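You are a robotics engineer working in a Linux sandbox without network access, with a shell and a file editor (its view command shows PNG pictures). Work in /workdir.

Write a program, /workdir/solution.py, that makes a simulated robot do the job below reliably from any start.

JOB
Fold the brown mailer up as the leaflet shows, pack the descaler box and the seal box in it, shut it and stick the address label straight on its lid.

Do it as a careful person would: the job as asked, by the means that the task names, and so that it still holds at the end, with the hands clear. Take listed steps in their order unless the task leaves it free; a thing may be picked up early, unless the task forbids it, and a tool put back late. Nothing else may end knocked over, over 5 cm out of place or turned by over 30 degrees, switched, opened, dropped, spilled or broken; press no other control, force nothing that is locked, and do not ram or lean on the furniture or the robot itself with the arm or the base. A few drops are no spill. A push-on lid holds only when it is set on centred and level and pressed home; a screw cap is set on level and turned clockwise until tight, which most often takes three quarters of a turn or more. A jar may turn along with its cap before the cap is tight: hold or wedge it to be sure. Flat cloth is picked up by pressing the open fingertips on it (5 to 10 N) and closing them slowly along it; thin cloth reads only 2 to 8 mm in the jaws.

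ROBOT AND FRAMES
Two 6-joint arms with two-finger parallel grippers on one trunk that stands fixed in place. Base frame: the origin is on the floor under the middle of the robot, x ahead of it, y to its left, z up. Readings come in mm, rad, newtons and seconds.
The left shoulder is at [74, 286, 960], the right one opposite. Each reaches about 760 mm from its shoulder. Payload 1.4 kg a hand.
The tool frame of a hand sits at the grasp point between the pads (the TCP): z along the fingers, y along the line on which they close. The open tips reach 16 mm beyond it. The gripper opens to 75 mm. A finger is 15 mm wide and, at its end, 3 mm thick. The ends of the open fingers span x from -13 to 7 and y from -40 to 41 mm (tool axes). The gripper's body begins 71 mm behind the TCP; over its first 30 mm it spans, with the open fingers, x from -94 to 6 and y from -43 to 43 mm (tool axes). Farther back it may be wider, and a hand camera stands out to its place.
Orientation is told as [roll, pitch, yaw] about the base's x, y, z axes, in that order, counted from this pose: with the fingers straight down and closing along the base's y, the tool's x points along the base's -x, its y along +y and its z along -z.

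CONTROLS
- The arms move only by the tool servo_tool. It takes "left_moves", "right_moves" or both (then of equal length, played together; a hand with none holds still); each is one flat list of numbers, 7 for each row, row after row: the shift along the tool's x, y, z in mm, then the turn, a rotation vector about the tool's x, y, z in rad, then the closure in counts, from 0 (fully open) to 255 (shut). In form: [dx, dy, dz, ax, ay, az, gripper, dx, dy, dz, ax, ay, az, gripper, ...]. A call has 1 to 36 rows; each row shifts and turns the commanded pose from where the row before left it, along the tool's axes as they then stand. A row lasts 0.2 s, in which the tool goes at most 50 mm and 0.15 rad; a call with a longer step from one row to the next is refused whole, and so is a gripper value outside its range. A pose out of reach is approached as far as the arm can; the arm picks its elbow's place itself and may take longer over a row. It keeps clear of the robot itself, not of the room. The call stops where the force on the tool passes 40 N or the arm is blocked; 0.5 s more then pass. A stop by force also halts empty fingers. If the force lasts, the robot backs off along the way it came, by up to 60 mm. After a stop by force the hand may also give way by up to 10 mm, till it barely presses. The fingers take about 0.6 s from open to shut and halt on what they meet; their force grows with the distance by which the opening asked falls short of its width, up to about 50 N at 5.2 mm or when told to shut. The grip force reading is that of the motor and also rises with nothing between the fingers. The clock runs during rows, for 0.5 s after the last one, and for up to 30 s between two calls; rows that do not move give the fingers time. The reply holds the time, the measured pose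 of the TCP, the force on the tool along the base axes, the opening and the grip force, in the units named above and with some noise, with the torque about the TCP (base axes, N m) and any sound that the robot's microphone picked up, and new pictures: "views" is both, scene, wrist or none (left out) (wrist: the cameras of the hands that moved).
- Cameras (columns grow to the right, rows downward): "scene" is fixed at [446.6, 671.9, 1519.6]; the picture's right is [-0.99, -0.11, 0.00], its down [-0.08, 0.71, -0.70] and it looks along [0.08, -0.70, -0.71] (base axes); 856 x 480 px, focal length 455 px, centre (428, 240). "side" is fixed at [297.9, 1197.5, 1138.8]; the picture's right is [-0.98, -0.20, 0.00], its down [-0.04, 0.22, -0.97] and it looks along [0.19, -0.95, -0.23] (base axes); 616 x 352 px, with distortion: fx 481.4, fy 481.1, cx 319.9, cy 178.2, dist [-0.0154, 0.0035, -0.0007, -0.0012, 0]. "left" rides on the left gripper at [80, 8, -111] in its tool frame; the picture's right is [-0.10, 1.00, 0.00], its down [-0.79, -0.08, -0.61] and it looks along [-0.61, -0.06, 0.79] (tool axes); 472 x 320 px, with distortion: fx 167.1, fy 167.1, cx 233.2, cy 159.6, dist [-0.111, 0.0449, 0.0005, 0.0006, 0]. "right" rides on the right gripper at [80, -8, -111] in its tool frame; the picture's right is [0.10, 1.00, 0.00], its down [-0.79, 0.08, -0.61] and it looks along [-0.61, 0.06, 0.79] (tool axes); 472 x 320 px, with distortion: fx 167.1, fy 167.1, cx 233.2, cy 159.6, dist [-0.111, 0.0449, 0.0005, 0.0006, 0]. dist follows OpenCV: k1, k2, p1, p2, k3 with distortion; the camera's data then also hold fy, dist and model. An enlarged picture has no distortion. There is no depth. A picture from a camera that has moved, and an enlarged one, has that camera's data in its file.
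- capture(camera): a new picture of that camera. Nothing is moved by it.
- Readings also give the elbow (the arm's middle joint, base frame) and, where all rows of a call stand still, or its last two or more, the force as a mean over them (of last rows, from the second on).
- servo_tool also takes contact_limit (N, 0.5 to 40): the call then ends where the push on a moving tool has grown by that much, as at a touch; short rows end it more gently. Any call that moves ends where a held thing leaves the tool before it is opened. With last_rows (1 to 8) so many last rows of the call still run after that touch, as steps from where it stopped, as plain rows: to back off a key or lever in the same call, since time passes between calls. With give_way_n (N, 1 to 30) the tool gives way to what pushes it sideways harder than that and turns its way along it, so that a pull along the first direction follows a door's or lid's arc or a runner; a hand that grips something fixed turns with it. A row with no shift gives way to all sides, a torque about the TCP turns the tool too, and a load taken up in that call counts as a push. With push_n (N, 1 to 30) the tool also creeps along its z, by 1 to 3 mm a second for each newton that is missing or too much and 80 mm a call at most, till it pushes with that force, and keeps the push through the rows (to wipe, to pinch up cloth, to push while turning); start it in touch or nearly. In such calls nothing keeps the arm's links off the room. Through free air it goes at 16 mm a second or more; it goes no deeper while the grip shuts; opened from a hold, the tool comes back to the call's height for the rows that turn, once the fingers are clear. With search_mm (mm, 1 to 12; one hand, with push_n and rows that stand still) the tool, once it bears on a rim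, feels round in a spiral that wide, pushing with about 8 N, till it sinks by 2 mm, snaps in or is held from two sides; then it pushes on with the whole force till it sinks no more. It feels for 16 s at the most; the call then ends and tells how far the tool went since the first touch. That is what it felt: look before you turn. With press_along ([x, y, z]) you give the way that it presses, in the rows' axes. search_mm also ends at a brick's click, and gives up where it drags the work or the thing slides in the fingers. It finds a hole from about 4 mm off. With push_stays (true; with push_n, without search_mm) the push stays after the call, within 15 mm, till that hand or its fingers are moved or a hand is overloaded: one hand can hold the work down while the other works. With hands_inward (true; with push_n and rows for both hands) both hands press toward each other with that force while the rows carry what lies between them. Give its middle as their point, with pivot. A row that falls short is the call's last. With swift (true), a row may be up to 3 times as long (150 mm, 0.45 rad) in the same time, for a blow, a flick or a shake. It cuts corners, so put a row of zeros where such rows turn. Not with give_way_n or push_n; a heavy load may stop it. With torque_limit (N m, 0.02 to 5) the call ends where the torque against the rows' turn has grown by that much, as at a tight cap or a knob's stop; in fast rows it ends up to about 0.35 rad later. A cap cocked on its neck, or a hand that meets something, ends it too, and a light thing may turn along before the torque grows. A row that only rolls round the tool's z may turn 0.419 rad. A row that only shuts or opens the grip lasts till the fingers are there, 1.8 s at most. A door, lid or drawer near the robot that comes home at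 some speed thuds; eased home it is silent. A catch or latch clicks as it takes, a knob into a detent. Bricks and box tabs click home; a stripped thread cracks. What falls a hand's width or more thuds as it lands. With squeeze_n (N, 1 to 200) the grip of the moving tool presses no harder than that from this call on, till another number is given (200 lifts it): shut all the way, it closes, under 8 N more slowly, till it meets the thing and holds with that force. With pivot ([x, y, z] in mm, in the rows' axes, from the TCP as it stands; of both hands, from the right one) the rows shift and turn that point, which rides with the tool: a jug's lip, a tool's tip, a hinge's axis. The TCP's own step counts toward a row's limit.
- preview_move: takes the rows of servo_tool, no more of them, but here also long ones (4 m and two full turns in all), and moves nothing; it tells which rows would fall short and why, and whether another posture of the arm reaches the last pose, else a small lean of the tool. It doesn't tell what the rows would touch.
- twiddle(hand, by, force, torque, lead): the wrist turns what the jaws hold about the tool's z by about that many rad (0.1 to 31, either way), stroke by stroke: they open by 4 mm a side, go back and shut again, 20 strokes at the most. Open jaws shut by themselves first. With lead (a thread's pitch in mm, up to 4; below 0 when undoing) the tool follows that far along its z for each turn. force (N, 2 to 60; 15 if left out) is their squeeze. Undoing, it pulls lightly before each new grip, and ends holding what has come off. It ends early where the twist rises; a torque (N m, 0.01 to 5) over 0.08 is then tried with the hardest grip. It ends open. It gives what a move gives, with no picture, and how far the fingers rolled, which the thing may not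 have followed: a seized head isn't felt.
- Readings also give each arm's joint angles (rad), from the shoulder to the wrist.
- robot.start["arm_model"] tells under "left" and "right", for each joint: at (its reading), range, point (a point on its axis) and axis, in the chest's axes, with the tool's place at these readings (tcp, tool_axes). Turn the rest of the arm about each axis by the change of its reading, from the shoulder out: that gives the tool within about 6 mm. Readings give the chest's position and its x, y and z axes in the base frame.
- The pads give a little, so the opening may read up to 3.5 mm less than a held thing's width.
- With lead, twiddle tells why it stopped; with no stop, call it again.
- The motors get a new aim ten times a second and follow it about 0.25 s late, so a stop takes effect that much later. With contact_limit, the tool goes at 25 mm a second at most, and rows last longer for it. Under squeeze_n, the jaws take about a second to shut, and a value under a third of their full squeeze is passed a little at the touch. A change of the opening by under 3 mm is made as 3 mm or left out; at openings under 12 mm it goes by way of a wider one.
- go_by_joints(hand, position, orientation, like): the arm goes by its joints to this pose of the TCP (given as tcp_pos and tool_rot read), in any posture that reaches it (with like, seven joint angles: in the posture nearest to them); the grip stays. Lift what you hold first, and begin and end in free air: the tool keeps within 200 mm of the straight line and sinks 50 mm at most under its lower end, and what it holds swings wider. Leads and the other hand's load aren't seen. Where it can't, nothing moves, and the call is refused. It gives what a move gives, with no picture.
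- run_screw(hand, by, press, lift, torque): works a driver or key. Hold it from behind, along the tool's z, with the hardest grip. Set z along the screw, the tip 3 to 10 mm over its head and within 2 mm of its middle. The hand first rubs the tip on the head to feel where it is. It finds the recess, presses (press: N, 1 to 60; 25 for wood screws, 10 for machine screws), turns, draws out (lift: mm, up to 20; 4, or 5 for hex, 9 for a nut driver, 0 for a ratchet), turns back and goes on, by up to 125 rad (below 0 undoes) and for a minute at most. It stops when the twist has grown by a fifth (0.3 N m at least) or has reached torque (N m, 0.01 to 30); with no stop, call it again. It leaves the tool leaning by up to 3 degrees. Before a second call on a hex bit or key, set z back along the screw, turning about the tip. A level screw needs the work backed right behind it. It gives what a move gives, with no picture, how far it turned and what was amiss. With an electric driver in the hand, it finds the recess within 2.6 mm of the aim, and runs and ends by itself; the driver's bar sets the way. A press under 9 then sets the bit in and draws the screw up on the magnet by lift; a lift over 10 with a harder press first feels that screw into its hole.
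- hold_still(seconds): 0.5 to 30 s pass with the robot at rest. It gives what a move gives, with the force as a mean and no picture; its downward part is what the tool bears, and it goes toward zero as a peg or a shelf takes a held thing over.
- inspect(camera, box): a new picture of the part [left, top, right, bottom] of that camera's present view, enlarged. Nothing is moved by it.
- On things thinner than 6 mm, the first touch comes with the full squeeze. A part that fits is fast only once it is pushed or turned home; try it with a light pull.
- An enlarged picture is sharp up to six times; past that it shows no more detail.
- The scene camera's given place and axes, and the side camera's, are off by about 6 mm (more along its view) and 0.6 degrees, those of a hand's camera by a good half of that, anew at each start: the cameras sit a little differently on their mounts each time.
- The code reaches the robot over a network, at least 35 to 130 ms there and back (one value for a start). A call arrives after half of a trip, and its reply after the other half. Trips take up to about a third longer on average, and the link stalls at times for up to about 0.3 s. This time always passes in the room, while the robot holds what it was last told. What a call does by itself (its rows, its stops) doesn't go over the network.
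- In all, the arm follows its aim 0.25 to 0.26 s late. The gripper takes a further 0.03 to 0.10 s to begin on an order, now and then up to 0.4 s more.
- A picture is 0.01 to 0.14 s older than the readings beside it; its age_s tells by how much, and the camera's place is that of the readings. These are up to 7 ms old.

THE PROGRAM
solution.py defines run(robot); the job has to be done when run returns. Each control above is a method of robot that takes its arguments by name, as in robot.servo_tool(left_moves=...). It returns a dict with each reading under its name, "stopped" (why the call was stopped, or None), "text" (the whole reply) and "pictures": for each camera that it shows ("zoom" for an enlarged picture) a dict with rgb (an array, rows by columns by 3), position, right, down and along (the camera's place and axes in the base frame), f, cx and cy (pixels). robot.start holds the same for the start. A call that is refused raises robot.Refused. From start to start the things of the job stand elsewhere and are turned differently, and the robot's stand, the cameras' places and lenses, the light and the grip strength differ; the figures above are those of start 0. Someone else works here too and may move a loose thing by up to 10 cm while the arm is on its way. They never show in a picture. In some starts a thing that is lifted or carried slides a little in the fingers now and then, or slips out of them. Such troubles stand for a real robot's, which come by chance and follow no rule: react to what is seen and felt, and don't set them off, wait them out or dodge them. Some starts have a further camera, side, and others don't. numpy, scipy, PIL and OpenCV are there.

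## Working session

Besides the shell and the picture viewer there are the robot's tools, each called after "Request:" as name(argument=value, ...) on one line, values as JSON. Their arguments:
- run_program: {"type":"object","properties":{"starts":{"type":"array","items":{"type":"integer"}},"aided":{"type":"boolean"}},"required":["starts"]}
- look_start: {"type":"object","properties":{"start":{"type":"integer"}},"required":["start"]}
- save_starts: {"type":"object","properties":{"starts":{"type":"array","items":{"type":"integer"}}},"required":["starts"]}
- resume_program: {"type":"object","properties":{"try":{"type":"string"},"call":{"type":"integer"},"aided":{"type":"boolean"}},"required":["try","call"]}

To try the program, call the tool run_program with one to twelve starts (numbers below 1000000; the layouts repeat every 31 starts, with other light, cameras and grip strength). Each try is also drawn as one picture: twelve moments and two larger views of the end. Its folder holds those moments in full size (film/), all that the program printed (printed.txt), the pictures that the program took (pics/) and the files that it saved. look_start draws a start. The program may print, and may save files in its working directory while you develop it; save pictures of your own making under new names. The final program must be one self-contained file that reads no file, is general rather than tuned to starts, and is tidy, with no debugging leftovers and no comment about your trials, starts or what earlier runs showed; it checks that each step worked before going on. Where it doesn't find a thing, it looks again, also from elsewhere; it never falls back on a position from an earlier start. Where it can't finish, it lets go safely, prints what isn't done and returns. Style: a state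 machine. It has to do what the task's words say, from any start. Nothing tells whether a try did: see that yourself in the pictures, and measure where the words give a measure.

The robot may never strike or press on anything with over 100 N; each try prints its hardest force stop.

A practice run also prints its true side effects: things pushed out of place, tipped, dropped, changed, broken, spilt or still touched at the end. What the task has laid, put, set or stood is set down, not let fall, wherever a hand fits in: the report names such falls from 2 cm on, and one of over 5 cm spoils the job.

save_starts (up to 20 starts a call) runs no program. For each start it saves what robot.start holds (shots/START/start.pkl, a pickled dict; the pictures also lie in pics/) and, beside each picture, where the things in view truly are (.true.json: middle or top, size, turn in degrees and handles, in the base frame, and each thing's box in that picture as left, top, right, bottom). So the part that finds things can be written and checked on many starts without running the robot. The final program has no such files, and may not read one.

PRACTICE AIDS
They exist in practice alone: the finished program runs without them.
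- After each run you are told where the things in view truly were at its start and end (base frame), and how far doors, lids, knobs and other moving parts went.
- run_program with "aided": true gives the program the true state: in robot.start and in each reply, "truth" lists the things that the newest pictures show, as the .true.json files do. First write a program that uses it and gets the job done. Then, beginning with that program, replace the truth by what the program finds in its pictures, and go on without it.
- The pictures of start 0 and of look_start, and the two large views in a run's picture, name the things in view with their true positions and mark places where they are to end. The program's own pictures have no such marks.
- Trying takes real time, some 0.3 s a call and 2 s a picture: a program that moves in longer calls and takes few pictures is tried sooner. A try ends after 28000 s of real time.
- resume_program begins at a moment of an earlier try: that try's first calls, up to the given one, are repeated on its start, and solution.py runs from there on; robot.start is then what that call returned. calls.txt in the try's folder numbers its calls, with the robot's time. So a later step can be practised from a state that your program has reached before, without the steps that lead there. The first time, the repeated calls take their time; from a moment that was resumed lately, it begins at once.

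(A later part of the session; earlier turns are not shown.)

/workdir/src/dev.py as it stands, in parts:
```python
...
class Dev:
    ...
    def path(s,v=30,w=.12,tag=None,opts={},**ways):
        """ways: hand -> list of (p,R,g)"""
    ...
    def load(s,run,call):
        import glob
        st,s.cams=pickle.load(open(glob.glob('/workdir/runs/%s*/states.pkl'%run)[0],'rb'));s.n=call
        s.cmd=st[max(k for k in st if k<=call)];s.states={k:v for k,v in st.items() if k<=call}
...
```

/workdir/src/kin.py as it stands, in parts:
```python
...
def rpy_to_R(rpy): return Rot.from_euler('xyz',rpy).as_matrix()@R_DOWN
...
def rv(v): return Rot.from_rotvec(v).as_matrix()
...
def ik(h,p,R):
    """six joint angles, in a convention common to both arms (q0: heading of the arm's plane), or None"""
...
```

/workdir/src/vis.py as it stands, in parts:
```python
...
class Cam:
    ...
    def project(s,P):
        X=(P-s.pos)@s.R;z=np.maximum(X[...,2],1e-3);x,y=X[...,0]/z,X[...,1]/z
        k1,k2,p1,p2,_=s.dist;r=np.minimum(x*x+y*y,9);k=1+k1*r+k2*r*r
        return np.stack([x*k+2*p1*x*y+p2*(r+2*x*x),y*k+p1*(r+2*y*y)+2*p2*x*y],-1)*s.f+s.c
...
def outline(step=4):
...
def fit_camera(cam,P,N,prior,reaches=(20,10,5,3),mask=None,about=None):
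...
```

```bash
cd /workdir && cat src/kin.py && cat src/vis.py && cat mock.py && cat mont.py && cat rect.py
```

```text
import numpy as np
from scipy.spatial.transform import Rotation as Rot
R_DOWN=np.diag([-1.,1.,-1.])
def rpy_to_R(rpy): return Rot.from_euler('xyz',rpy).as_matrix()@R_DOWN
def R_to_rpy(R): return Rot.from_matrix(R@R_DOWN.T).as_euler('xyz')
def rv(v): return Rot.from_rotvec(v).as_matrix()
def logR(R): return Rot.from_matrix(R).as_rotvec()
BASE={'left':np.array([60.,300.,960.]),'right':np.array([60.,-300.,960.])}
LO=np.array([-2.583,-1.536,.035,-1.536,.035,-2.059]);HI=np.array([3.019,2.059,3.054,1.536,3.107,2.059])
L1,L2,L3,L4,OFF,BEND=264.,252.3,74.,166.5,43.3,.2402
def ik(h,p,R):
    """six joint angles, in a convention common to both arms (q0: heading of the arm's plane), or None"""
    W=p-L4*R[:,2]-OFF*R[:,0]-BASE[h]
    a=np.arctan2(W[1],W[0]);e=np.array([np.cos(a),np.sin(a),0]);n=np.array([-e[1],e[0],0])
    z=R[:,2];ph=np.arctan2(z@e,z[2])%(2*np.pi)
    q6=np.arccos(np.clip(-(z@n),-1,1))
    r=np.hypot(W[0],W[1])-20-L3*np.sin(ph);hh=W[2]-L3*np.cos(ph)
    c=(r*r+hh*hh-L1*L1-L2*L2)/(2*L1*L2)
    if abs(c)>1: return None
    el=np.arccos(c);q2=np.arctan2(r,hh)-np.arctan2(L2*np.sin(el),L1+L2*np.cos(el));q4=el+BEND
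    q5=ph-q2-q4
    x0=np.cos(ph)*e-np.sin(ph)*np.array([0,0,1.]);y0=np.cross(z,x0)
    q7=np.arctan2(R[:,0]@y0,R[:,0]@x0)
    return np.array([a,q2,q4,q5,q6,q7])
def margin(h,p,R):
    q=ik(h,p,R)
    if q is None: return -1.
    return min((q[1:]-LO[1:]).min(),(HI[1:]-q[1:]).min(),q[2]-BEND-.25)
def fk(h,q):
    a,q2,q4,q5,q6,q7=q;e=np.array([np.cos(a),np.sin(a),0]);n=np.array([-e[1],e[0],0]);up=np.array([0,0,1.])
    d=lambda t:np.sin(t)*e+np.cos(t)*up
    S=BASE[h]+20*e;E=S+L1*d(q2);V=E+L2*d(q2+q4-BEND);ph=q2+q4+q5;W=V+L3*d(ph)
    z=d(ph)*np.sin(q6)-n*np.cos(q6);x0=d(ph+np.pi/2);y0=np.cross(z,x0)
    x=x0*np.cos(q7)+y0*np.sin(q7);R=np.column_stack([x,np.cross(z,x),z])
    return W+L4*z+OFF*x,R,(S,E,V,W)
def jac(h,q):
    p,R,(S,E,V,W)=fk(h,q);a=q[0];n=np.array([-np.sin(a),np.cos(a),0]);ph=q[1]+q[2]+q[3]
    e=np.array([np.cos(a),np.sin(a),0]);x0=np.cos(ph)*e-np.sin(ph)*np.array([0,0,1.])
    d=(W-V)/L3;z=R[:,2];dz=d*np.cos(q[4])+n*np.sin(q[4]);a6=np.cross(z,dz)
    ax=[np.array([0,0,1.]),n,n,n,a6,z];pt=[BASE[h],S,E,V,W,W]
    return np.array([np.r_[np.cross(x,p-c),x] for x,c in zip(ax,pt)]).T
KP=np.array([80,80,80,10,10,10.])*1000
def loaded(h,p,R,F,at=np.zeros(3)):
    """command under which the tool stands at (p,R) and exerts force F at tool point 'at'"""
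    q=ik(h,p,R);J=jac(h,q);w=np.r_[F,np.cross(R@at,F)]
    return fk(h,q+J.T@w/KP)[:2]
def spheres(h,p,R,gap=75.):
    """centres and radii that cover an arm"""
    q=ik(h,p,R);_,_,(S,E,V,W)=fk(h,q);ph=q[1]+q[2]+q[3];e=np.array([np.cos(q[0]),np.sin(q[0]),0])
    x0=np.cos(ph)*e-np.sin(ph)*np.array([0,0,1.]);out=[]
    def rod(a,b,r,n): out.extend(np.r_[a+(b-a)*t,r] for t in np.linspace(0,1,n))
    T=lambda *v:p+R@np.array(v,float)
    rod(S,E,42,7);rod(E,V,40,8);rod(V,W,34,3);rod(W-25*x0,W-60*x0,32,2);rod(V-25*x0,V-55*x0,28,2)
    rod(T(-43,0,-180),T(-43,0,-100),30,4);rod(T(0,0,-118),T(70,0,-118),12,4);rod(T(87,0,-118),T(87,0,-118),22,1)
    for y in(-28,0,28): rod(T(-82,y,-78),T(-8,y,-78),17,4)
    for s in(-1,1):
        y=s*gap/2
        rod(T(-88,y+s*13,-58),T(-6,y+s*13,-58),15,5);rod(T(-50,y+s*9,-40),T(-4,y+s*9,-36),12,3);rod(T(-22,y+s*6,-16),T(-2,y+s*6,-16),10,2);rod(T(-6,y+s*3,-2),T(0,y+s,10),8,2)
    return np.array(out)
def apart(a,b): return (np.linalg.norm(a[:,None,:3]-b[None,:,:3],axis=2)-a[:,None,3]-b[None,:,3]).min()
ARM_GAP=5
def body_gap(a):
    a=a[5:];dx=np.maximum(a[:,0]-178,0);dz=np.maximum(np.maximum(800-a[:,2],a[:,2]-900),0);return (np.hypot(dx,dz)-a[:,3]).min()
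from kin import *
import cv2
from scipy.optimize import least_squares
from scipy.ndimage import map_coordinates, gaussian_filter1d
TABLE=740.
class Cam:
    def __init__(s,p):
        s.img=p['rgb'];s.pos=np.array(p['position'],float)
        u,_,vt=np.linalg.svd(np.array([p['right'],p['down'],p['along']],float).T);s.R=u@vt
        s.f=np.array([p['f'],p.get('fy',p['f'])]);s.c=np.array([p['cx'],p['cy']])-.5
        s.dist=np.array(p['dist'] if p.get('dist') is not None else np.zeros(5),float)
    def moved(s,x,about=None):
        c=object.__new__(Cam);c.__dict__.update(s.__dict__);Q=rv(x[3:6]);about=s.pos if about is None else about
        c.pos=about+Q@(s.pos-about)+x[:3];c.R=Q@s.R;return c
    def project(s,P):
        X=(P-s.pos)@s.R;z=np.maximum(X[...,2],1e-3);x,y=X[...,0]/z,X[...,1]/z
        k1,k2,p1,p2,_=s.dist;r=np.minimum(x*x+y*y,9);k=1+k1*r+k2*r*r
        return np.stack([x*k+2*p1*x*y+p2*(r+2*x*x),y*k+p1*(r+2*y*y)+2*p2*x*y],-1)*s.f+s.c
    def inside(s,px,m=2):
        H,W=s.img.shape[:2];return (px[...,0]>m)&(px[...,0]<W-1-m)&(px[...,1]>m)&(px[...,1]<H-1-m)
def mirror(p): return [(-u,v) for u,v in p]
def whole(p): return p+mirror(p)[::-1]
EAR=[(94.8,64.5),(149,64.5),(153,68.5),(153,106),(129,120),(94.8,122)]
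HALF={'outer':[(98.3,-63),(161.4,-63),(161.4,63),(98.3,63)],
      'top':[(161.4,-59),(168.2,-59),(168.2,59),(161.4,59)],
      'inner':[(168.2,-59),(230,-56),(230,56),(168.2,59)],
      'back ear':EAR,'front ear':[(u,-v) for u,v in EAR][::-1],
      'wing':[(87,128),(100,131),(115,140),(130,158),(142,178),(142,220),(87,238)]}
POLY={'base':whole([(98.3,-61.5),(98.3,61.5)]),'front':whole([(11,-124.4),(95,-124.4),(95,-61.5)]),'back':whole([(95,61.5),(95,124.4)]),
      'lid':whole([(88,124.4),(88,244.6)]),'flap':whole([(83,244.6),(83,283),(77,297),(63,303)])}
for n,p in HALF.items(): POLY['right '+n]=p;POLY['left '+n]=mirror(p)[::-1]
def outline_half():
    return [[(11,-124.4),(95,-124.4)],[(95,-122),(129,-120),(153,-106),(153,-68.5)],[(168.2,-59),(230,-56),(230,-48)],[(230,-17),(230,17)],[(230,48),(230,56),(168.2,59)],
            [(153,68.5),(153,106),(129,120),(105,121.4)],[(115,140),(130,158),(142,178),(142,220),(90,237)],[(83,247),(83,283),(77,297),(63,303),(0,303)]]
def outline(step=4):
    P=[];N=[];K=[];k=0
    for line in outline_half():
        for a,b in zip(line[:-1],line[1:]):
            a,b=np.array(a,float),np.array(b,float);L=np.linalg.norm(b-a);n=max(1,int(L/step));t=(b-a)/L
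            for x in (np.arange(n)+.5)/n:
                for s in(1,-1): p=a+(b-a)*x;P.append((s*p[0],p[1],3));N.append((s*t[1],-t[0],0));K.append(k)
            k+=1
    return np.array(P),np.array(N),np.array(K)
def brown(img): i=img.astype(np.float32);return i[...,0]-i[...,2]
def find_edges(feat,px,nrm,reach,sigma=.8):
    t=np.arange(-reach-2,reach+2.01,.5);S=px[:,None]+t[None,:,None]*nrm[:,None];tan=nrm[:,::-1]*[1,-1]
    prof=sum(map_coordinates(feat,[(S+k*tan[:,None])[...,1],(S+k*tan[:,None])[...,0]],order=1,mode='nearest') for k in(-1,0,1))/3
    g=-gaussian_filter1d(prof,sigma*2,axis=1,order=1)*2;i=4+np.argmax(g[:,4:-4],1);r=np.arange(len(i))
    a,b,c=g[r,i-1],g[r,i],g[r,i+1];off=np.clip(.5*(a-c)/np.minimum(a-2*b+c,-1e-6),-1,1)
    return t[i]+off*.5,b
def fit_camera(cam,P,N,prior,reaches=(20,10,5,3),mask=None,about=None):
    feat=brown(cam.img);x=np.zeros(6)
    for reach in reaches:
        c=cam.moved(x,about);px=c.project(P);t=c.project(P+np.cross([0,0,1],N))-px;n=t[:,::-1]*[1,-1]
        n*=np.sign(((c.project(P+N)-px)*n).sum(1))[:,None];n/=np.linalg.norm(n,axis=1)[:,None]+1e-9
        ok=c.inside(px,4)&((P-c.pos)@c.R[:,2]>30)
        if mask is not None: ok[ok]=~mask[px[ok,1].astype(int),px[ok,0].astype(int)]
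        if ok.sum()<20: return None
        d,g=find_edges(feat,px[ok],n[ok],reach);good=g>.4*np.percentile(g,75);idx=np.where(ok)[0][good]
        tgt=px[idx]+d[good,None]*n[idx]
        res=lambda x:((cam.moved(x,about).project(P[idx])-tgt)*n[idx]).sum(1)
        sol=least_squares(lambda x:np.r_[res(x),.3*x/prior],x,loss='cauchy',f_scale=max(.3,reach/6),x_scale=prior);x=sol.x
    return cam.moved(x,about),x,idx,res(x),sol.jac
"""dry run: python3 mock.py START [state]; checks reach and clearance of commanded poses"""
import sys,glob,json,pickle,runpy,os; sys.path.insert(0,'/workdir/src')
from kin import *
import dev
class Mock:
    class Refused(Exception): pass
    def __init__(s,n,run=None,call=0):
        s.start=pickle.load(open(f'/workdir/shots/{n}/start.pkl','rb'));th={}
        for f in glob.glob(f'/workdir/shots/{n}/pics/*.true.json'):
            for t in json.load(open(f))['things']: th[t['name']]=t
        s.start['truth']=list(th.values());s.r=dict(s.start);s.k=0
        s.c={h:[np.array(s.r[h+'_tcp_pos']),rpy_to_R(s.r[h+'_tool_rot']),0] for h in BASE}
        if run: st=pickle.load(open(glob.glob(f'/workdir/runs/{run}*/states.pkl')[0],'rb'))[0];s.c=st[max(k for k in st if k<=int(call))];s.start=s.out()
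    def out(s):
        for h,c in s.c.items(): s.r[h+'_tcp_pos']=list(c[0]);s.r[h+'_tool_rot']=list(R_to_rpy(c[1]));s.r[h+'_finger_gap']=75*(1-c[2]/255)
        return dict(s.r,pictures={'zoom':0})
    def servo_tool(s,left_moves=None,right_moves=None,**k):
        s.k+=1;mv={h:np.reshape(m,(-1,7)) for h,m in(('left',left_moves),('right',right_moves)) if m is not None};w={}
        for i in range(len(next(iter(mv.values())))):
            for h,m in mv.items():
                c=s.c[h];c[0]=c[0]+c[1]@m[i,:3];c[1]=c[1]@rv(m[i,3:6]);c[2]=m[i,6]
                if margin(h,c[0],c[1])<0: q=ik(h,c[0],c[1]);w[h+' reach']=None if q is None else np.degrees(q).round()
            if all(ik(h,*s.c[h][:2]) is not None for h in BASE):
                sp={h:spheres(h,*s.c[h][:2],75*(1-s.c[h][2]/255)) for h in BASE};g=apart(sp['left'],sp['right'])
                if g<ARM_GAP: w['arms']=min(w.get('arms',99),round(g))
                for h in mv:
                    g=body_gap(sp[h])
                    if g<0: w[h+' body']=min(w.get(h+' body',99),round(g))
        if w: print('MOCK call',s.k,w,file=sys.stderr)
        return s.out()
    def preview_move(s,**k): return {'text':''}
    def __getattr__(s,n): return lambda **k:s.out()
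if __name__=='__main__':
    dev.Dev.save=lambda s:None
    os.makedirs('/tmp/mock',exist_ok=True);os.chdir('/tmp/mock');sys.stdout=open('out.txt','w')
    runpy.run_path('/workdir/solution.py')['run'](Mock(*sys.argv[1:]));print('mock done',file=sys.stderr)
import sys,glob,cv2,numpy as np,os
# usage: mont.py [run|-] cols scale pattern... ; makes pics/m.png
def last(): return sorted(glob.glob('/workdir/runs/*'))[-1]
run=last() if sys.argv[1]=='-' else glob.glob('/workdir/runs/%s*'%sys.argv[1])[0]
cols=int(sys.argv[2]);sc=float(sys.argv[3]);fs=[]
for p in sys.argv[4:]: fs+=sorted(glob.glob(os.path.join(run,p)))
ims=[]
for f in fs:
    im=cv2.imread(f);im=cv2.resize(im,None,fx=sc,fy=sc,interpolation=cv2.INTER_AREA);cv2.putText(im,os.path.basename(f)[:-4],(3,14),0,.5,(0,255,255),1);ims.append(im)
H=max(i.shape[0] for i in ims);W=max(i.shape[1] for i in ims)
o=np.zeros((H*((len(ims)+cols-1)//cols),W*cols,3),np.uint8)
for k,im in enumerate(ims): o[k//cols*H:k//cols*H+im.shape[0],k%cols*W:k%cols*W+im.shape[1]]=im
cv2.imwrite('/workdir/pics/m.png',o);print(run,len(ims),o.shape)
import sys,json; sys.path.insert(0,'/workdir/src')
from kin import *
import cv2
def rect(f,O,ex,ey,xr,yr,S=3,step=20):
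    p=json.load(open(f+'.json'));im=cv2.imread(f+'.png')
    u,v=np.meshgrid(np.arange(*xr,1/S),np.arange(*yr,1/S))
    X=O+u[...,None]*ex+v[...,None]*ey-p['position']
    z=X@p['along'];mx=X@p['right']/z*p['f']+p['cx'];my=X@p['down']/z*p['f']+p['cy']
    o=cv2.remap(im,mx.astype('f'),my.astype('f'),cv2.INTER_CUBIC)
    o=(255*(o/255.)**.6).astype(np.uint8)
    for k in range(-400,400,step):
        if xr[0]<k<xr[1]: x=int((k-xr[0])*S);o[::4,x]=(0,0,255);cv2.putText(o,str(k),(x-12,12),0,.4,(255,255,0))
        if yr[0]<k<yr[1]: y=int((k-yr[0])*S);o[y,::4]=(0,0,255);cv2.putText(o,str(k),(2,y),0,.4,(255,255,0))
    return o
if __name__=='__main__':
    p=np.array([301.0,597.3,915.5]);R=rpy_to_R([-0.007,0.002,-0.201])
    a=rect('runs/006_start0/pics/028_zoom',p+R@[0,40,0],R[:,0],R[:,2],(-130,120),(-200,40))
    p=np.array([300.1,598.7,915.5]);R=rpy_to_R([0.002,0.01,1.365])
    b=rect('runs/006_start0/pics/031_zoom',p+R@[0,0,0],R[:,1],R[:,2],(-130,120),(-200,40))
    cv2.imwrite('pics/m.png',np.hstack([a,b]))
```

Request:
run_program(starts=[0,31,24,13], aided=true)

```text
start 0: the program ran to its end; ended at 112 s after 88 calls; force stops 0; side effects: none; picture: runs/019_start0/film.png
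truly, at the start (base frame, mm): brown mailer middle [424.0, 115.0, 741.0], turned -84.0 degrees; descaler box middle [561.0, -416.0, 762.0], turned -17.0 degrees; brown mailer inside top [428.0, 115.0, 743.0], turned -84.0 degrees; seal box middle [586.0, -335.0, 761.0], turned -17.0 degrees; address label middle [616.0, -241.0, 827.0], turned -17.0 degrees; brown mailer right front ear middle [345.0, -16.0, 741.0], turned to -0.0 degrees (shut 90.0, open 0.0); brown mailer front wall middle [332.0, 106.0, 741.0], turned to 0.0 degrees (shut 90.0, open 0.0); brown mailer right outer wall middle [437.0, -15.0, 741.0], turned to 0.0 degrees (shut 90.0, open 0.0); brown mailer right wall top middle [440.0, -49.0, 741.0], turned to 0.0 degrees (shut 90.0, open 0.0); brown mailer left front ear middle [321.0, 228.0, 741.0], turned to -0.0 degrees (shut 90.0, open 0.0); brown mailer right inner wall middle [443.0, -84.0, 741.0], turned to 0.0 degrees (shut 90.0, open 0.0); brown mailer left outer wall middle [412.0, 244.0, 741.0], turned to 0.0 degrees (shut 90.0, open 0.0); brown mailer right back ear middle [527.0, 2.0, 741.0], turned to 0.0 degrees (shut 90.0, open 0.0); brown mailer back wall middle [517.0, 124.0, 741.0], turned to -0.0 degrees (shut 90.0, open 0.0); brown mailer left wall top middle [408.0, 279.0, 741.0], turned to 0.0 degrees (shut 90.0, open 0.0); brown mailer left inner wall middle [405.0, 313.0, 741.0], turned to 0.0 degrees (shut 90.0, open 0.0)
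truly, at the end (base frame, mm): brown mailer middle [424.0, 115.0, 741.0], turned -84.0 degrees; descaler box middle [561.0, -416.0, 762.0], turned -17.0 degrees; brown mailer inside top [428.0, 115.0, 743.0], turned -84.0 degrees; seal box middle [586.0, -335.0, 761.0], turned -17.0 degrees; address label middle [616.0, -241.0, 827.0], turned -17.0 degrees; brown mailer left inner wall middle [405.0, 313.0, 741.0], turned to 0.0 degrees (shut 90.0, open 0.0); brown mailer left wall top middle [408.0, 279.0, 741.0], turned to 0.0 degrees (shut 90.0, open 0.0); brown mailer left front ear middle [321.0, 228.0, 741.0], turned to -0.0 degrees (shut 90.0, open 0.0); brown mailer left outer wall middle [412.0, 244.0, 741.0], turned to 0.0 degrees (shut 90.0, open 0.0); brown mailer left back ear middle [504.0, 245.0, 741.0], turned to 0.0 degrees (shut 90.0, open 0.0)
truly, parts that move: brown mailer right front ear turns from 90 (shut) to 0 (open) degrees: -0 at the start, -0 to -0 on the way, -0 at the end; brown mailer front wall turns from 90 (shut) to 0 (open) degrees: 0 at the start, 0 to 0 on the way, 0 at the end; brown mailer right outer wall turns from 90 (shut) to 0 (open) degrees: 0 at the start, 0 to 0 on the way, 0 at the end; brown mailer right wall top turns from 90 (shut) to 0 (open) degrees: 0 at the start, 0 to 0 on the way, 0 at the end; brown mailer left front ear turns from 90 (shut) to 0 (open) degrees: -0 at the start, -0 to -0 on the way, -0 at the end; brown mailer right inner wall turns from 90 (shut) to 0 (open) degrees: 0 at the start, 0 to 0 on the way, 0 at the end; brown mailer left outer wall turns from 90 (shut) to 0 (open) degrees: 0 at the start, 0 to 0 on the way, 0 at the end; brown mailer right back ear turns from 90 (shut) to 0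 (open) degrees: 0 at the start, 0 to 0 on the way, 0 at the end

start 31: the program ran to its end; ended at 104 s after 88 calls; force stops 0; side effects: none; picture: runs/019_start31/film.png
truly, at the start (base frame, mm): brown mailer middle [424.0, 115.0, 741.0], turned -84.0 degrees; descaler box middle [561.0, -416.0, 762.0], turned -17.0 degrees; brown mailer inside top [428.0, 115.0, 743.0], turned -84.0 degrees; seal box middle [586.0, -335.0, 761.0], turned -17.0 degrees; address label middle [616.0, -241.0, 827.0], turned -17.0 degrees; brown mailer front wall middle [332.0, 106.0, 741.0], turned to 0.0 degrees (shut 90.0, open 0.0); brown mailer right front ear middle [345.0, -16.0, 741.0], turned to -0.0 degrees (shut 90.0, open 0.0); brown mailer left front ear middle [321.0, 228.0, 741.0], turned to -0.0 degrees (shut 90.0, open 0.0); brown mailer right outer wall middle [437.0, -15.0, 741.0], turned to 0.0 degrees (shut 90.0, open 0.0); brown mailer right wall top middle [440.0, -49.0, 741.0], turned to 0.0 degrees (shut 90.0, open 0.0); brown mailer right inner wall middle [443.0, -84.0, 741.0], turned to 0.0 degrees (shut 90.0, open 0.0); brown mailer left outer wall middle [412.0, 244.0, 741.0], turned to 0.0 degrees (shut 90.0, open 0.0); brown mailer back wall middle [517.0, 124.0, 741.0], turned to -0.0 degrees (shut 90.0, open 0.0); brown mailer left wall top middle [408.0, 279.0, 741.0], turned to 0.0 degrees (shut 90.0, open 0.0); brown mailer right back ear middle [527.0, 2.0, 741.0], turned to 0.0 degrees (shut 90.0, open 0.0); brown mailer left inner wall middle [405.0, 313.0, 741.0], turned to 0.0 degrees (shut 90.0, open 0.0)
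truly, at the end (base frame, mm): brown mailer middle [424.0, 115.0, 741.0], turned -84.0 degrees; descaler box middle [561.0, -416.0, 762.0], turned -17.0 degrees; brown mailer inside top [428.0, 115.0, 743.0], turned -84.0 degrees; seal box middle [586.0, -335.0, 761.0], turned -17.0 degrees; address label middle [616.0, -241.0, 827.0], turned -17.0 degrees; brown mailer left inner wall middle [405.0, 313.0, 741.0], turned to 0.0 degrees (shut 90.0, open 0.0); brown mailer left wall top middle [408.0, 279.0, 741.0], turned to 0.0 degrees (shut 90.0, open 0.0); brown mailer left front ear middle [321.0, 228.0, 741.0], turned to -0.0 degrees (shut 90.0, open 0.0); brown mailer left outer wall middle [412.0, 244.0, 741.0], turned to 0.0 degrees (shut 90.0, open 0.0); brown mailer left back ear middle [504.0, 245.0, 741.0], turned to 0.0 degrees (shut 90.0, open 0.0)
truly, parts that move: brown mailer front wall turns from 90 (shut) to 0 (open) degrees: 0 at the start, 0 to 0 on the way, 0 at the end; brown mailer right front ear turns from 90 (shut) to 0 (open) degrees: -0 at the start, -0 to -0 on the way, -0 at the end; brown mailer left front ear turns from 90 (shut) to 0 (open) degrees: -0 at the start, -0 to -0 on the way, -0 at the end; brown mailer right outer wall turns from 90 (shut) to 0 (open) degrees: 0 at the start, 0 to 0 on the way, 0 at the end; brown mailer right wall top turns from 90 (shut) to 0 (open) degrees: 0 at the start, 0 to 0 on the way, 0 at the end; brown mailer right inner wall turns from 90 (shut) to 0 (open) degrees: 0 at the start, 0 to 0 on the way, 0 at the end; brown mailer left outer wall turns from 90 (shut) to 0 (open) degrees: 0 at the start, 0 to 0 on the way, 0 at the end; brown mailer back wall turns from 90 (shut) to 0 (open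) degrees: -0 at the start, -0 to -0 on the way, -0 at the end

start 24: the program ran to its end; ended at 105 s after 88 calls; force stops 0; side effects: none; picture: runs/019_start24/film.png
truly, at the start (base frame, mm): brown mailer middle [321.0, 112.0, 741.0], turned -62.0 degrees; descaler box middle [506.0, -272.0, 762.0], turned 80.0 degrees; brown mailer inside top [324.0, 114.0, 743.0], turned -62.0 degrees; seal box middle [423.0, -257.0, 761.0], turned 80.0 degrees; address label middle [326.0, -239.0, 827.0], turned 80.0 degrees; label feeder middle [289.0, -232.0, 789.0], turned 80.0 degrees; brown mailer front wall middle [239.0, 68.0, 741.0], turned to 0.0 degrees (shut 90.0, open 0.0); service pack board middle [393.0, -251.0, 746.0], turned 80.0 degrees; brown mailer right front ear middle [297.0, -39.0, 741.0], turned to -0.0 degrees (shut 90.0, open 0.0); brown mailer right outer wall middle [382.0, -3.0, 741.0], turned to 0.0 degrees (shut 90.0, open 0.0); brown mailer left front ear middle [183.0, 177.0, 741.0], turned to -0.0 degrees (shut 90.0, open 0.0); brown mailer right wall top middle [398.0, -34.0, 741.0], turned to 0.0 degrees (shut 90.0, open 0.0); brown mailer back wall middle [403.0, 156.0, 741.0], turned to -0.0 degrees (shut 90.0, open 0.0); brown mailer right inner wall middle [414.0, -64.0, 741.0], turned to 0.0 degrees (shut 90.0, open 0.0); brown mailer left outer wall middle [260.0, 227.0, 741.0], turned to 0.0 degrees (shut 90.0, open 0.0); brown mailer right back ear middle [459.0, 47.0, 741.0], turned to 0.0 degrees (shut 90.0, open 0.0)
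truly, at the end (base frame, mm): brown mailer middle [321.0, 112.0, 741.0], turned -62.0 degrees; descaler box middle [506.0, -272.0, 762.0], turned 80.0 degrees; brown mailer inside top [324.0, 114.0, 743.0], turned -62.0 degrees; seal box middle [423.0, -257.0, 761.0], turned 80.0 degrees; address label middle [326.0, -239.0, 827.0], turned 80.0 degrees; brown mailer left inner wall middle [228.0, 288.0, 741.0], turned to 0.0 degrees (shut 90.0, open 0.0); brown mailer left wall top middle [244.0, 258.0, 741.0], turned to 0.0 degrees (shut 90.0, open 0.0); brown mailer left back ear middle [345.0, 263.0, 741.0], turned to 0.0 degrees (shut 90.0, open 0.0); label feeder middle [289.0, -232.0, 789.0], turned 80.0 degrees; brown mailer left outer wall middle [260.0, 227.0, 741.0], turned to 0.0 degrees (shut 90.0, open 0.0); brown mailer left lid wing middle [433.0, 296.0, 741.0], turned to 0.0 degrees (shut 90.0, open 0.0); service pack board middle [393.0, -251.0, 746.0], turned 80.0 degrees; brown mailer left front ear middle [183.0, 177.0, 741.0], turned to -0.0 degrees (shut 90.0, open 0.0); brown mailer back wall middle [403.0, 156.0, 741.0], turned to -0.0 degrees (shut 90.0, open 0.0); brown mailer lid middle [484.0, 198.0, 741.0], turned to 0.0 degrees (shut 90.0, open 0.0)
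truly, parts that move: brown mailer front wall turns from 90 (shut) to 0 (open) degrees: 0 at the start, 0 to 0 on the way, 0 at the end; brown mailer right front ear turns from 90 (shut) to 0 (open) degrees: -0 at the start, -0 to -0 on the way, -0 at the end; brown mailer right outer wall turns from 90 (shut) to 0 (open) degrees: 0 at the start, 0 to 0 on the way, 0 at the end; brown mailer left front ear turns from 90 (shut) to 0 (open) degrees: -0 at the start, -0 to -0 on the way, -0 at the end; brown mailer right wall top turns from 90 (shut) to 0 (open) degrees: 0 at the start, 0 to 0 on the way, 0 at the end; brown mailer back wall turns from 90 (shut) to 0 (open) degrees: -0 at the start, -0 to -0 on the way, -0 at the end; brown mailer right inner wall turns from 90 (shut) to 0 (open) degrees: 0 at the start, 0 to 0 on the way, 0 at the end; brown mailer left outer wall turns from 90 (shut) to 0 (open) degrees: 0 at the start, 0 to 0 on the way, 0 at the end

start 13: the program ran to its end; ended at 111 s after 88 calls; force stops 0; side effects: none; picture: runs/019_start13/film.png
truly, at the start (base frame, mm): brown mailer middle [362.0, 130.0, 741.0], turned -71.0 degrees; descaler box middle [375.0, -413.0, 762.0], turned -8.0 degrees; brown mailer inside top [365.0, 131.0, 743.0], turned -71.0 degrees; seal box middle [386.0, -329.0, 761.0], turned -8.0 degrees; address label middle [399.0, -232.0, 827.0], turned -8.0 degrees; brown mailer right front ear middle [315.0, -16.0, 741.0], turned to -0.0 degrees (shut 90.0, open 0.0); brown mailer front wall middle [274.0, 99.0, 741.0], turned to 0.0 degrees (shut 90.0, open 0.0); brown mailer right outer wall middle [404.0, 7.0, 741.0], turned to 0.0 degrees (shut 90.0, open 0.0); brown mailer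 right wall top middle [416.0, -26.0, 741.0], turned to 0.0 degrees (shut 90.0, open 0.0); brown mailer right inner wall middle [427.0, -58.0, 741.0], turned to 0.0 degrees (shut 90.0, open 0.0); brown mailer left front ear middle [235.0, 215.0, 741.0], turned to -0.0 degrees (shut 90.0, open 0.0); label feeder middle [404.0, -194.0, 789.0], turned -8.0 degrees; brown mailer right back ear middle [489.0, 45.0, 741.0], turned to 0.0 degrees (shut 90.0, open 0.0); brown mailer back wall middle [449.0, 161.0, 741.0], turned to -0.0 degrees (shut 90.0, open 0.0); brown mailer left outer wall middle [319.0, 253.0, 741.0], turned to 0.0 degrees (shut 90.0, open 0.0); brown mailer left wall top middle [307.0, 286.0, 741.0], turned to 0.0 degrees (shut 90.0, open 0.0)
truly, at the end (base frame, mm): brown mailer middle [362.0, 130.0, 741.0], turned -71.0 degrees; descaler box middle [375.0, -413.0, 762.0], turned -8.0 degrees; brown mailer inside top [365.0, 131.0, 743.0], turned -71.0 degrees; seal box middle [386.0, -329.0, 761.0], turned -8.0 degrees; address label middle [399.0, -232.0, 827.0], turned -8.0 degrees; brown mailer left inner wall middle [296.0, 318.0, 741.0], turned to 0.0 degrees (shut 90.0, open 0.0); brown mailer left wall top middle [307.0, 286.0, 741.0], turned to 0.0 degrees (shut 90.0, open 0.0); service pack board middle [390.0, -299.0, 746.0], turned -8.0 degrees; brown mailer left outer wall middle [319.0, 253.0, 741.0], turned to 0.0 degrees (shut 90.0, open 0.0); brown mailer left back ear middle [408.0, 276.0, 741.0], turned to 0.0 degrees (shut 90.0, open 0.0); brown mailer left front ear middle [235.0, 215.0, 741.0], turned to -0.0 degrees (shut 90.0, open 0.0); brown mailer left lid wing middle [500.0, 296.0, 741.0], turned to 0.0 degrees (shut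 90.0, open 0.0); label feeder middle [404.0, -194.0, 789.0], turned -8.0 degrees
truly, parts that move: brown mailer right front ear turns from 90 (shut) to 0 (open) degrees: -0 at the start, -0 to -0 on the way, -0 at the end; brown mailer front wall turns from 90 (shut) to 0 (open) degrees: 0 at the start, 0 to 0 on the way, 0 at the end; brown mailer right outer wall turns from 90 (shut) to 0 (open) degrees: 0 at the start, 0 to 0 on the way, 0 at the end; brown mailer right wall top turns from 90 (shut) to 0 (open) degrees: 0 at the start, 0 to 0 on the way, 0 at the end; brown mailer right inner wall turns from 90 (shut) to 0 (open) degrees: 0 at the start, 0 to 0 on the way, 0 at the end; brown mailer left front ear turns from 90 (shut) to 0 (open) degrees: -0 at the start, -0 to -0 on the way, -0 at the end; brown mailer right back ear turns from 90 (shut) to 0 (open) degrees: 0 at the start, 0 to 0 on the way, 0 at the end; brown mailer back wall turns from 90 (shut) to 0 (open) degrees: -0 at the start, -0 to -0 on the way, -0 at the end
```

```bash
ls /workdir/runs
```

```text
003_start0
004_start17
005_start0
006_start0
007_start0
008_start0
009_start0
010_start0
011_start0
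012_start0
013_start0
014_start0
015_start0
016_start0
017_start0
018_start0
019_start0
019_start13
019_start24
019_start31
```

```bash
cd /workdir && ls runs/019_start0 runs/019_start0/pics | head -60; python3 mont.py 019_start0 5 0.7 'pics/*left.png'
```

```text
runs/019_start0:
calls.txt
film
film.png
log.pkl
pics
printed.txt
shots.pkl
solution.py
states.pkl

runs/019_start0/pics:
000_left.json
000_left.png
000_right.json
000_right.png
000_scene.json
000_scene.png
000_side.json
000_side.png
002_zoom.json
002_zoom.png
006_left.json
006_left.png
008_left.json
008_left.png
011_left.json
011_left.png
013_left.json
013_left.png
016_left.json
016_left.png
018_left.json
018_left.png
020_left.json
020_left.png
023_left.json
023_left.png
025_left.json
025_left.png
027_left.json
027_left.png
030_left.json
030_left.png
032_left.json
032_left.png
034_left.json
034_left.png
037_left.json
037_left.png
039_left.json
039_left.png
042_left.json
042_left.png
044_left.json
044_left.png
046_left.json
046_left.png
049_left.json
049_left.png
/workdir/runs/019_start0 21 (1120, 1650, 3)
```

View /workdir/pics/m.png

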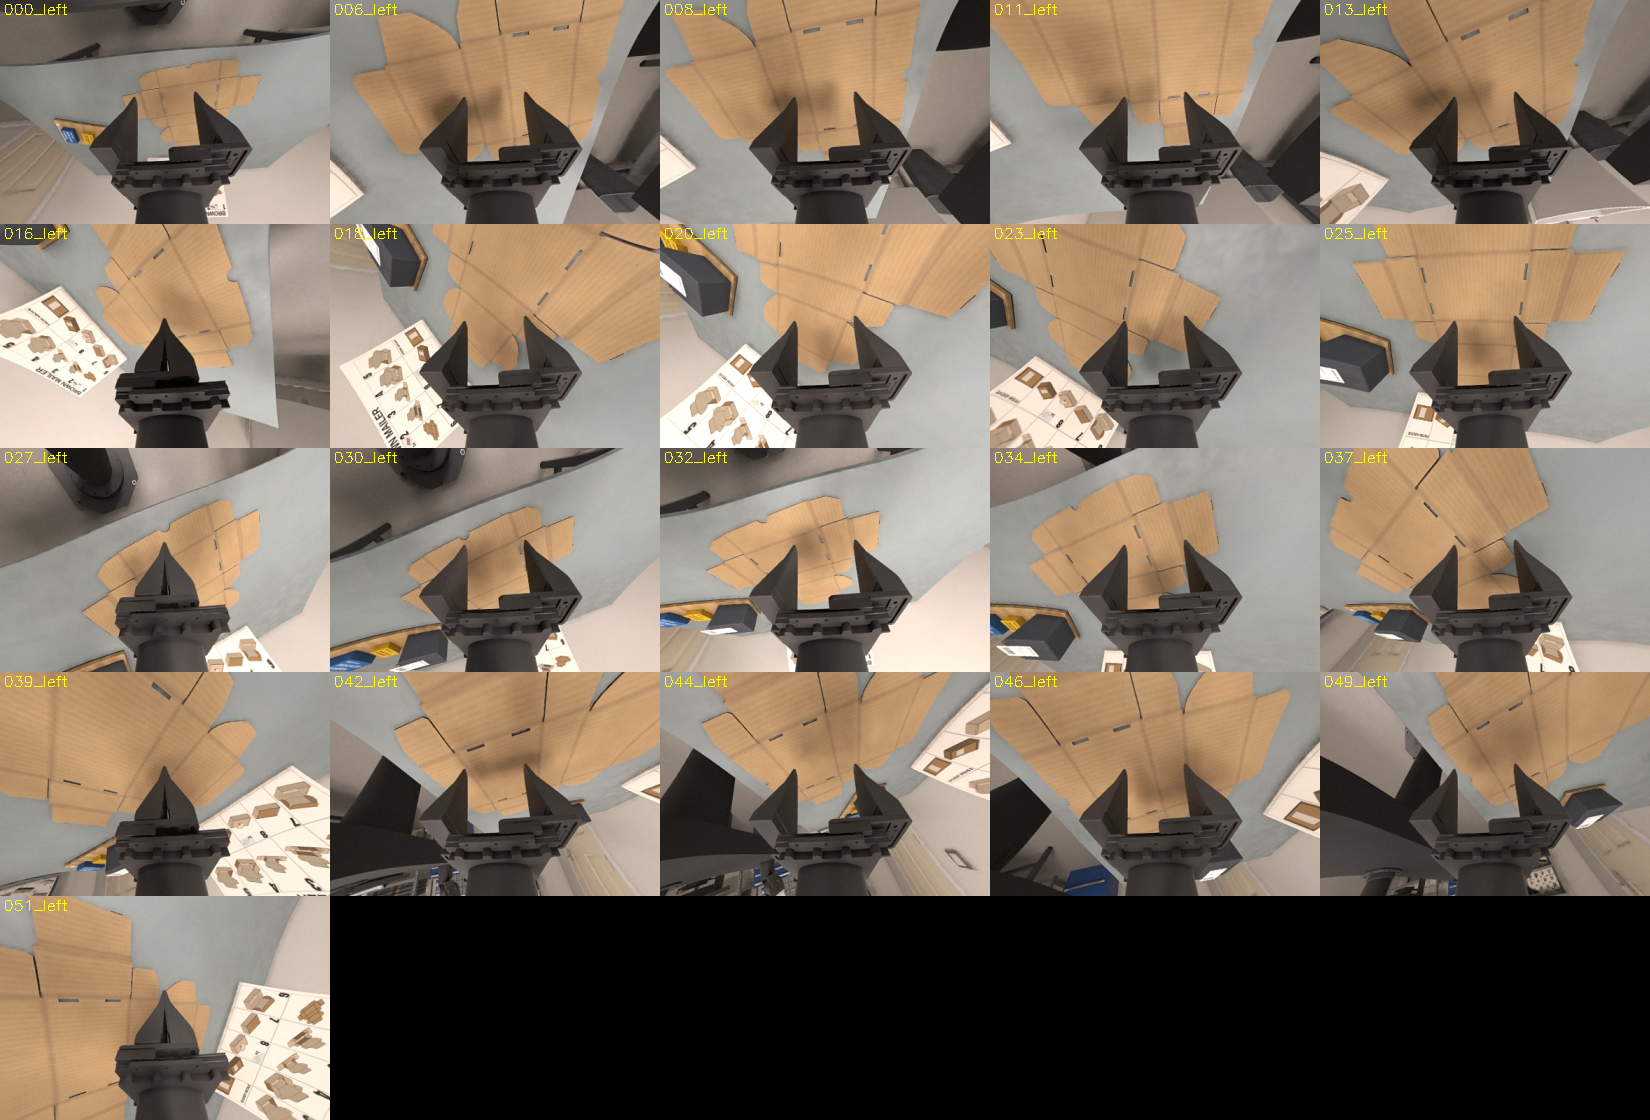

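```bash
cd /workdir && cat > an_cal.py <<'EOF'
import sys,pickle,json; sys.path.insert(0,'src')
from vis import *
np.set_printoptions(precision=1,suppress=True,linewidth=200)
st=sys.argv[1]
shots=pickle.load(open(f'runs/019_start{st}/shots.pkl','rb'))
tp=json.load(open('truepose.json'));x,y,yaw=tp[st] if isinstance(tp,dict) else tp[int(st)]
O=np.array([x,y,740.]);M=rv([0,0,yaw])
P,N,K=outline(3);PW=O+P@M.T;NW=N@M.T
print(shots[1][1].keys(),{k:v for k,v in shots[1][1].items() if k!='rgb'})
ims=[];out=[]
for h in('left','right'):
    S=[s for s in shots if s[0]==h]
    g=np.array([s[1]['rgb'].max(2) for s in S]);mask=cv2.dilate(((g<95).mean(0)>.7).astype(np.uint8),np.ones((7,7)))>0
    for s in S:
        cam=Cam(s[1]);r=s[2];p=np.array(r[h+'_tcp_pos']);R=rpy_to_R(r[h+'_tool_rot'])
        m=mask|(cv2.dilate((cv2.GaussianBlur(s[1]['rgb'],(5,5),0).max(2)<75).astype(np.uint8),np.ones((7,7)))>0)
        f=fit_camera(cam,PW,NW,np.array([8,8,8,.05,.05,.05]),reaches=(12,8,4,3,2),mask=m,about=p)
        if f is None: continue
        c,xx,idx,res,J=f;sd=np.sqrt(np.diag(np.linalg.inv(J.T@J)))*.3
        print(h,np.degrees(ik(h,p,R)).round(),'dp',xx[:3],'dr',np.degrees(xx[3:]),'tool',xx[:3]@R,np.degrees(xx[3:]@R),len(idx),'%.2f'%np.median(abs(res)),sd[:3])
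        out.append((h,p,R,xx,J,s[3],c.pos,c.R,cam.pos,cam.R))
        im=cv2.resize(s[1]['rgb'][...,::-1],None,fx=2,fy=2,interpolation=cv2.INTER_CUBIC)
        for q in c.project(PW[idx]): cv2.circle(im,tuple(((q*2+.5)*4).astype(int)),4,(0,0,255),-1,shift=2)
        ims.append(im)
pickle.dump(out,open(f'/tmp/cal{st}.pkl','wb'))
cv2.imwrite('pics/m.png',np.vstack([np.hstack(ims[7:9]),np.hstack(ims[12:14])]))
EOF
python3 an_cal.py 0
```

```text
dict_keys(['position', 'right', 'down', 'along', 'f', 'cx', 'cy', 'fy', 'dist', 'model', 'age_s', 'rgb']) {'position': array([532. ,  61.7, 937. ]), 'right': array([-1. ,  0.1,  0.1]), 'down': array([0.1, 0.9, 0.4]), 'along': array([-0.1,  0.4, -0.9]), 'f': 167.1, 'cx': 233.2, 'cy': 159.6, 'fy': 167.1, 'dist': array([-0.1,  0. ,  0. ,  0. ,  0. ]), 'model': 'radial', 'age_s': 0.044}
left [ -12.   63.   52.   71.   74. -103.] dp [2.1 0.1 2.7] dr [ 1.4 -1.8  0.7] tool [ 0.6 -1.6 -3. ] [ 2.  -1.3 -0.4] 242 0.11 [0.1 0.1 0. ]
left [ -16.   40.   90.   50.   79. -106.] dp [2.1 2.4 3.2] dr [ 1.2 -1.7  1.1] tool [-1.8 -1.9 -3.7] [ 1.9 -1.2 -0.8] 233 0.09 [0.1 0.2 0.1]
left [  -6.   46.   74.   64.   79. -101.] dp [1.5 1.5 3.7] dr [ 1.4 -1.8  0.7] tool [-0.7 -1.3 -4. ] [ 2.1 -1.2 -0.5] 199 0.08 [0.3 0.2 0.1]
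left [ -21.   56.   61.   71.   89. -101.] dp [ 4.2 -0.8  2.7] dr [ 1.1 -2.3  1. ] tool [ 0.1 -3.8 -3.3] [ 2.1 -1.3 -1.2] 227 0.11 [0.1 0.1 0.1]
left [-29.   8. 129.  18.  97. -91.] dp [ 0.4 -0.8  8.3] dr [ 0.2 -1.6  1.5] tool [-0.3 -4.1 -7.3] [ 1.2 -1.4 -1.1] 221 0.10 [0.1 0.4 0.2]
left [  3.  44.  85.  44.  53. -36.] dp [0.1 2.6 3.6] dr [ 0.9 -1.   1.1] tool [-0.5 -0.4 -4.4] [ 0.  -1.7 -0.2] 218 0.10 [0.1 0.3 0.2]
left [ -1.  66.  39.  78.  62. -23.] dp [1.7 1.1 3. ] dr [ 1.1 -1.5  1.1] tool [-1.2 -0.9 -3.2] [-0.3 -2.1 -0.4] 208 0.11 [0.1 0.2 0.2]
left [  8.  39.  96.  50.  70. -19.] dp [ 1.7 -0.1  3. ] dr [ 1.2 -1.4  0.9] tool [-0.9 -1.7 -2.8] [-0.3 -2.  -0.4] 234 0.10 [0.1 0.1 0.2]
left [-16.  50.  66.  69.  82. -24.] dp [ 2.8 -3.5  3.2] dr [ 0.9 -2.2  1. ] tool [-1.8 -4.2 -3.1] [-0.4 -2.3 -0.8] 164 0.08 [0.1 0.2 0.1]
left [-42.  51.  73.  78.  98. -31.] dp [ 2.1 -8.6 -0.9] dr [-0.  -2.8  0.6] tool [-3.7 -7.6 -2.7] [-0.3 -2.3 -1.6] 209 0.10 [0.1 0.3 0.2]
left [-35.  23. 110.  52. 100. -24.] dp [ 0.7 -7.3  3.5] dr [-0.  -2.3  0.8] tool [-2.2 -6.2 -4.8] [-0.4 -2.  -1.2] 210 0.07 [0.1 0.3 0.2]
left [-22.  10. 121.  44.  98. -15.] dp [ 0.1 -4.7  5.1] dr [ 0.2 -2.4  0.9] tool [-1.4 -4.1 -5.5] [-0.6 -2.2 -1.1] 341 0.09 [0.1 0.2 0.2]
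left [-7. 44. 82. 68. 85.  4.] dp [ 2.5 -3.2  1.9] dr [ 0.9 -2.4  0.7] tool [-2.6 -2.9 -2.2] [-1.2 -2.3 -0.7] 248 0.11 [0.2 0.1 0.2]
left [-5. 47. 82. 53. 82. 21.] dp [-0.3 -3.2  4.4] dr [ 0.6 -1.9  1. ] tool [-1.3 -3.5 -3.9] [-1.4 -1.6 -0.7] 198 0.15 [0.2 0.1 0.1]
left [-25.  48.  77.  45.  98.  23.] dp [-4.2 -5.2  5.4] dr [-0.1 -2.1  1.3] tool [-1.6 -5.5 -6.4] [-1.6 -1.2 -1.4] 162 0.08 [0.1 0.2 0.1]
left [-16.  25. 120.  25.  73.  80.] dp [-4.8 -0.2  5.4] dr [ 0.2 -1.4  1.1] tool [-2.6 -4.1 -5.4] [-1.6  0.5 -0.5] 214 0.08 [0.1 0.1 0.1]
left [-14.  18. 115.  29.  73.  81.] dp [-6.6 -0.4  5.9] dr [-0.  -1.4  1.1] tool [-3.4 -4.8 -6.7] [-1.7  0.4 -0.5] 273 0.10 [0.2 0.1 0.1]
left [-26.  44.  84.  46.  97.  67.] dp [-5.6 -2.3  5.3] dr [-0.2 -2.1  1.2] tool [-2.2 -4.7 -6.2] [-2.   0.1 -1.3] 184 0.14 [0.2 0.1 0.1]
left [-26.  11. 121.  40.  85.  82.] dp [-5.6 -0.6  4.2] dr [-0.4 -1.9  1. ] tool [-2.8 -4.6 -4.6] [-2.   0.4 -0.8] 232 0.10 [0.2 0.2 0.4]
left [-24.  43.  89.  39. 124.  46.] dp [-6.  -7.2  3.8] dr [-0.3 -2.5  0.6] tool [-2.4 -5.  -8.5] [-1.8 -0.6 -1.8] 125 0.08 [0.3 0.2 0.2]
right [ 52.  66.  50.  42.  70. -63.] dp [  7.1 -10.8  -8.6] dr [-4.1  1.2  1.2] tool [11.4  2.2 10.3] [-2.3  2.3 -3. ] 210 0.13 [0.2 0.1 0.1]
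right [ 63.  53.  67.  37.  66. -41.] dp [  9.8 -10.4  -8.8] dr [-4.4  0.6  1.5] tool [12.4 -2.2 11.2] [-1.4  2.8 -3.5] 226 0.10 [0.2 0.3 0.4]
right [ 53.  60.  56.  49.  93. -58.] dp [  4.4  -9.2 -10. ] dr [-3.2  0.6  1.5] tool [11.8  0.9  8.1] [-2.   2.5 -1.7] 161 0.08 [0.4 0.3 0.3]
right [ 54.  46.  79.  29.  91. -45.] dp [  7.3 -11.3 -11.4] dr [-3.6  0.5  1.5] tool [15.6 -2.6  7.9] [-1.6  2.9 -2. ] 206 0.12 [0.4 0.3 0.5]
right [ 48.  59.  57.  45.  99. -43.] dp [ 4.9 -9.2 -9.2] dr [-3.3  0.8  1.7] tool [12.  -3.6  6. ] [-1.5  3.1 -1.6] 127 0.11 [1.6 0.6 1. ]
right [53. 53. 56. 60. 77. 52.] dp [  5.6 -11.9  -8.3] dr [-3.5  0.7  1.7] tool [ -3.1 -12.    9.4] [ 2.8  0.7 -2.6] 356 0.15 [0.1 0.2 0.1]
right [42. 65. 46. 54. 87. 43.] dp [  1.3 -10.1  -8.6] dr [-3.1  0.8  1.9] tool [  0.3 -11.1   7.3] [ 2.6  1.1 -2.4] 173 0.13 [0.1 0.3 0.1]
right [ 44.  58.  63.  39. 101.  53.] dp [  3.9 -10.5 -12.4] dr [-3.2  0.3  1.2] tool [ -4.5 -14.    7.9] [ 3.1  0.5 -1.4] 150 0.07 [0.1 0.3 0.1]
right [ 53.  58.  64.  23. 101.  56.] dp [  6.6  -8.4 -17.3] dr [-3.6 -0.3  0.6] tool [ -3.7 -17.2  10.3] [ 3.4  0.3 -1.4] 248 0.16 [0.  0.2 0.2]
right [41. 47. 85. 17. 91. 69.] dp [  2.   -6.6 -13.5] dr [-3.5  0.6  1.3] tool [ -2.6 -11.1  10. ] [ 3.1 -0.1 -2.3] 137 0.12 [0.4 0.8 0.1]
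right [52. 52. 64. 32. 82. 78.] dp [  5.3 -10.4 -14.1] dr [-3.7  0.1  1.4] tool [ -6.5 -13.3  10.8] [ 2.8 -0.6 -2.7] 220 0.10 [0.2 0.6 0.2]
right [ 44.  55.  66.  47. 124.  36.] dp [ 2.7 -7.7 -9.5] dr [-2.3  0.1  1.4] tool [ -1.9 -12.1   2.8] [ 2.4  1.3 -0.5] 238 0.15 [0.1 0.3 0.2]
right [41. 45. 74. 42. 95. 68.] dp [  1.2  -8.1 -11.2] dr [-3.   0.5  1.8] tool [ -4.3 -10.    8.6] [ 2.8 -0.2 -2.1] 289 0.15 [0.1 0.2 0.1]
right [ 43.  64.  48.  34. 102.  65.] dp [  3.7  -7.7 -15.3] dr [-3.5  0.2  0.7] tool [ -4.8 -14.1   9.4] [ 3.2 -0.2 -1.4] 185 0.10 [0.2 0.5 0.1]
right [ 43.  49.  74.  41. 126.  42.] dp [  4.   -7.3 -10.8] dr [-2.5  0.2  1. ] tool [ -4.7 -12.4   3.3] [ 2.6  0.8 -0.1] 225 0.14 [0.1 0.3 0.2]
right [ 51.  30. 102.  20. 104.  70.] dp [  5.6  -8.9 -13. ] dr [-3.3 -0.2  1.2] tool [ -8.2 -12.6   7.3] [ 3.2 -0.4 -1.4] 266 0.11 [0.1 0.3 0.2]
right [ 41.  41.  95.  21. 122.  54.] dp [  3.7  -6.6 -10.8] dr [-2.7  0.2  1.1] tool [ -5.8 -11.1   4. ] [ 2.8  0.4 -0.4] 229 0.13 [0.1 0.1 0.1]
right [ 58.  42.  85.  23. 100.  79.] dp [  7.3  -9.5 -15. ] dr [-3.5 -0.6  1. ] tool [-10.7 -13.3   8.8] [ 3.2 -0.9 -1.5] 313 0.14 [0.1 0.2 0.2]
right [ 37.  47.  84.  23. 101.  93.] dp [  1.5  -6.1 -13.2] dr [-3.2  0.4  1.4] tool [-8.1 -7.7  9.4] [ 2.5 -1.6 -1.8] 227 0.14 [0.1 0.2 0.1]
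right [ 42.  55.  70.  45.  98. 110.] dp [  3.3  -8.7 -10.9] dr [-3.4  0.3  1.6] tool [-11.1  -1.7   8.9] [ 1.9 -2.7 -1.6] 192 0.12 [0.1 0.2 0.2]
```

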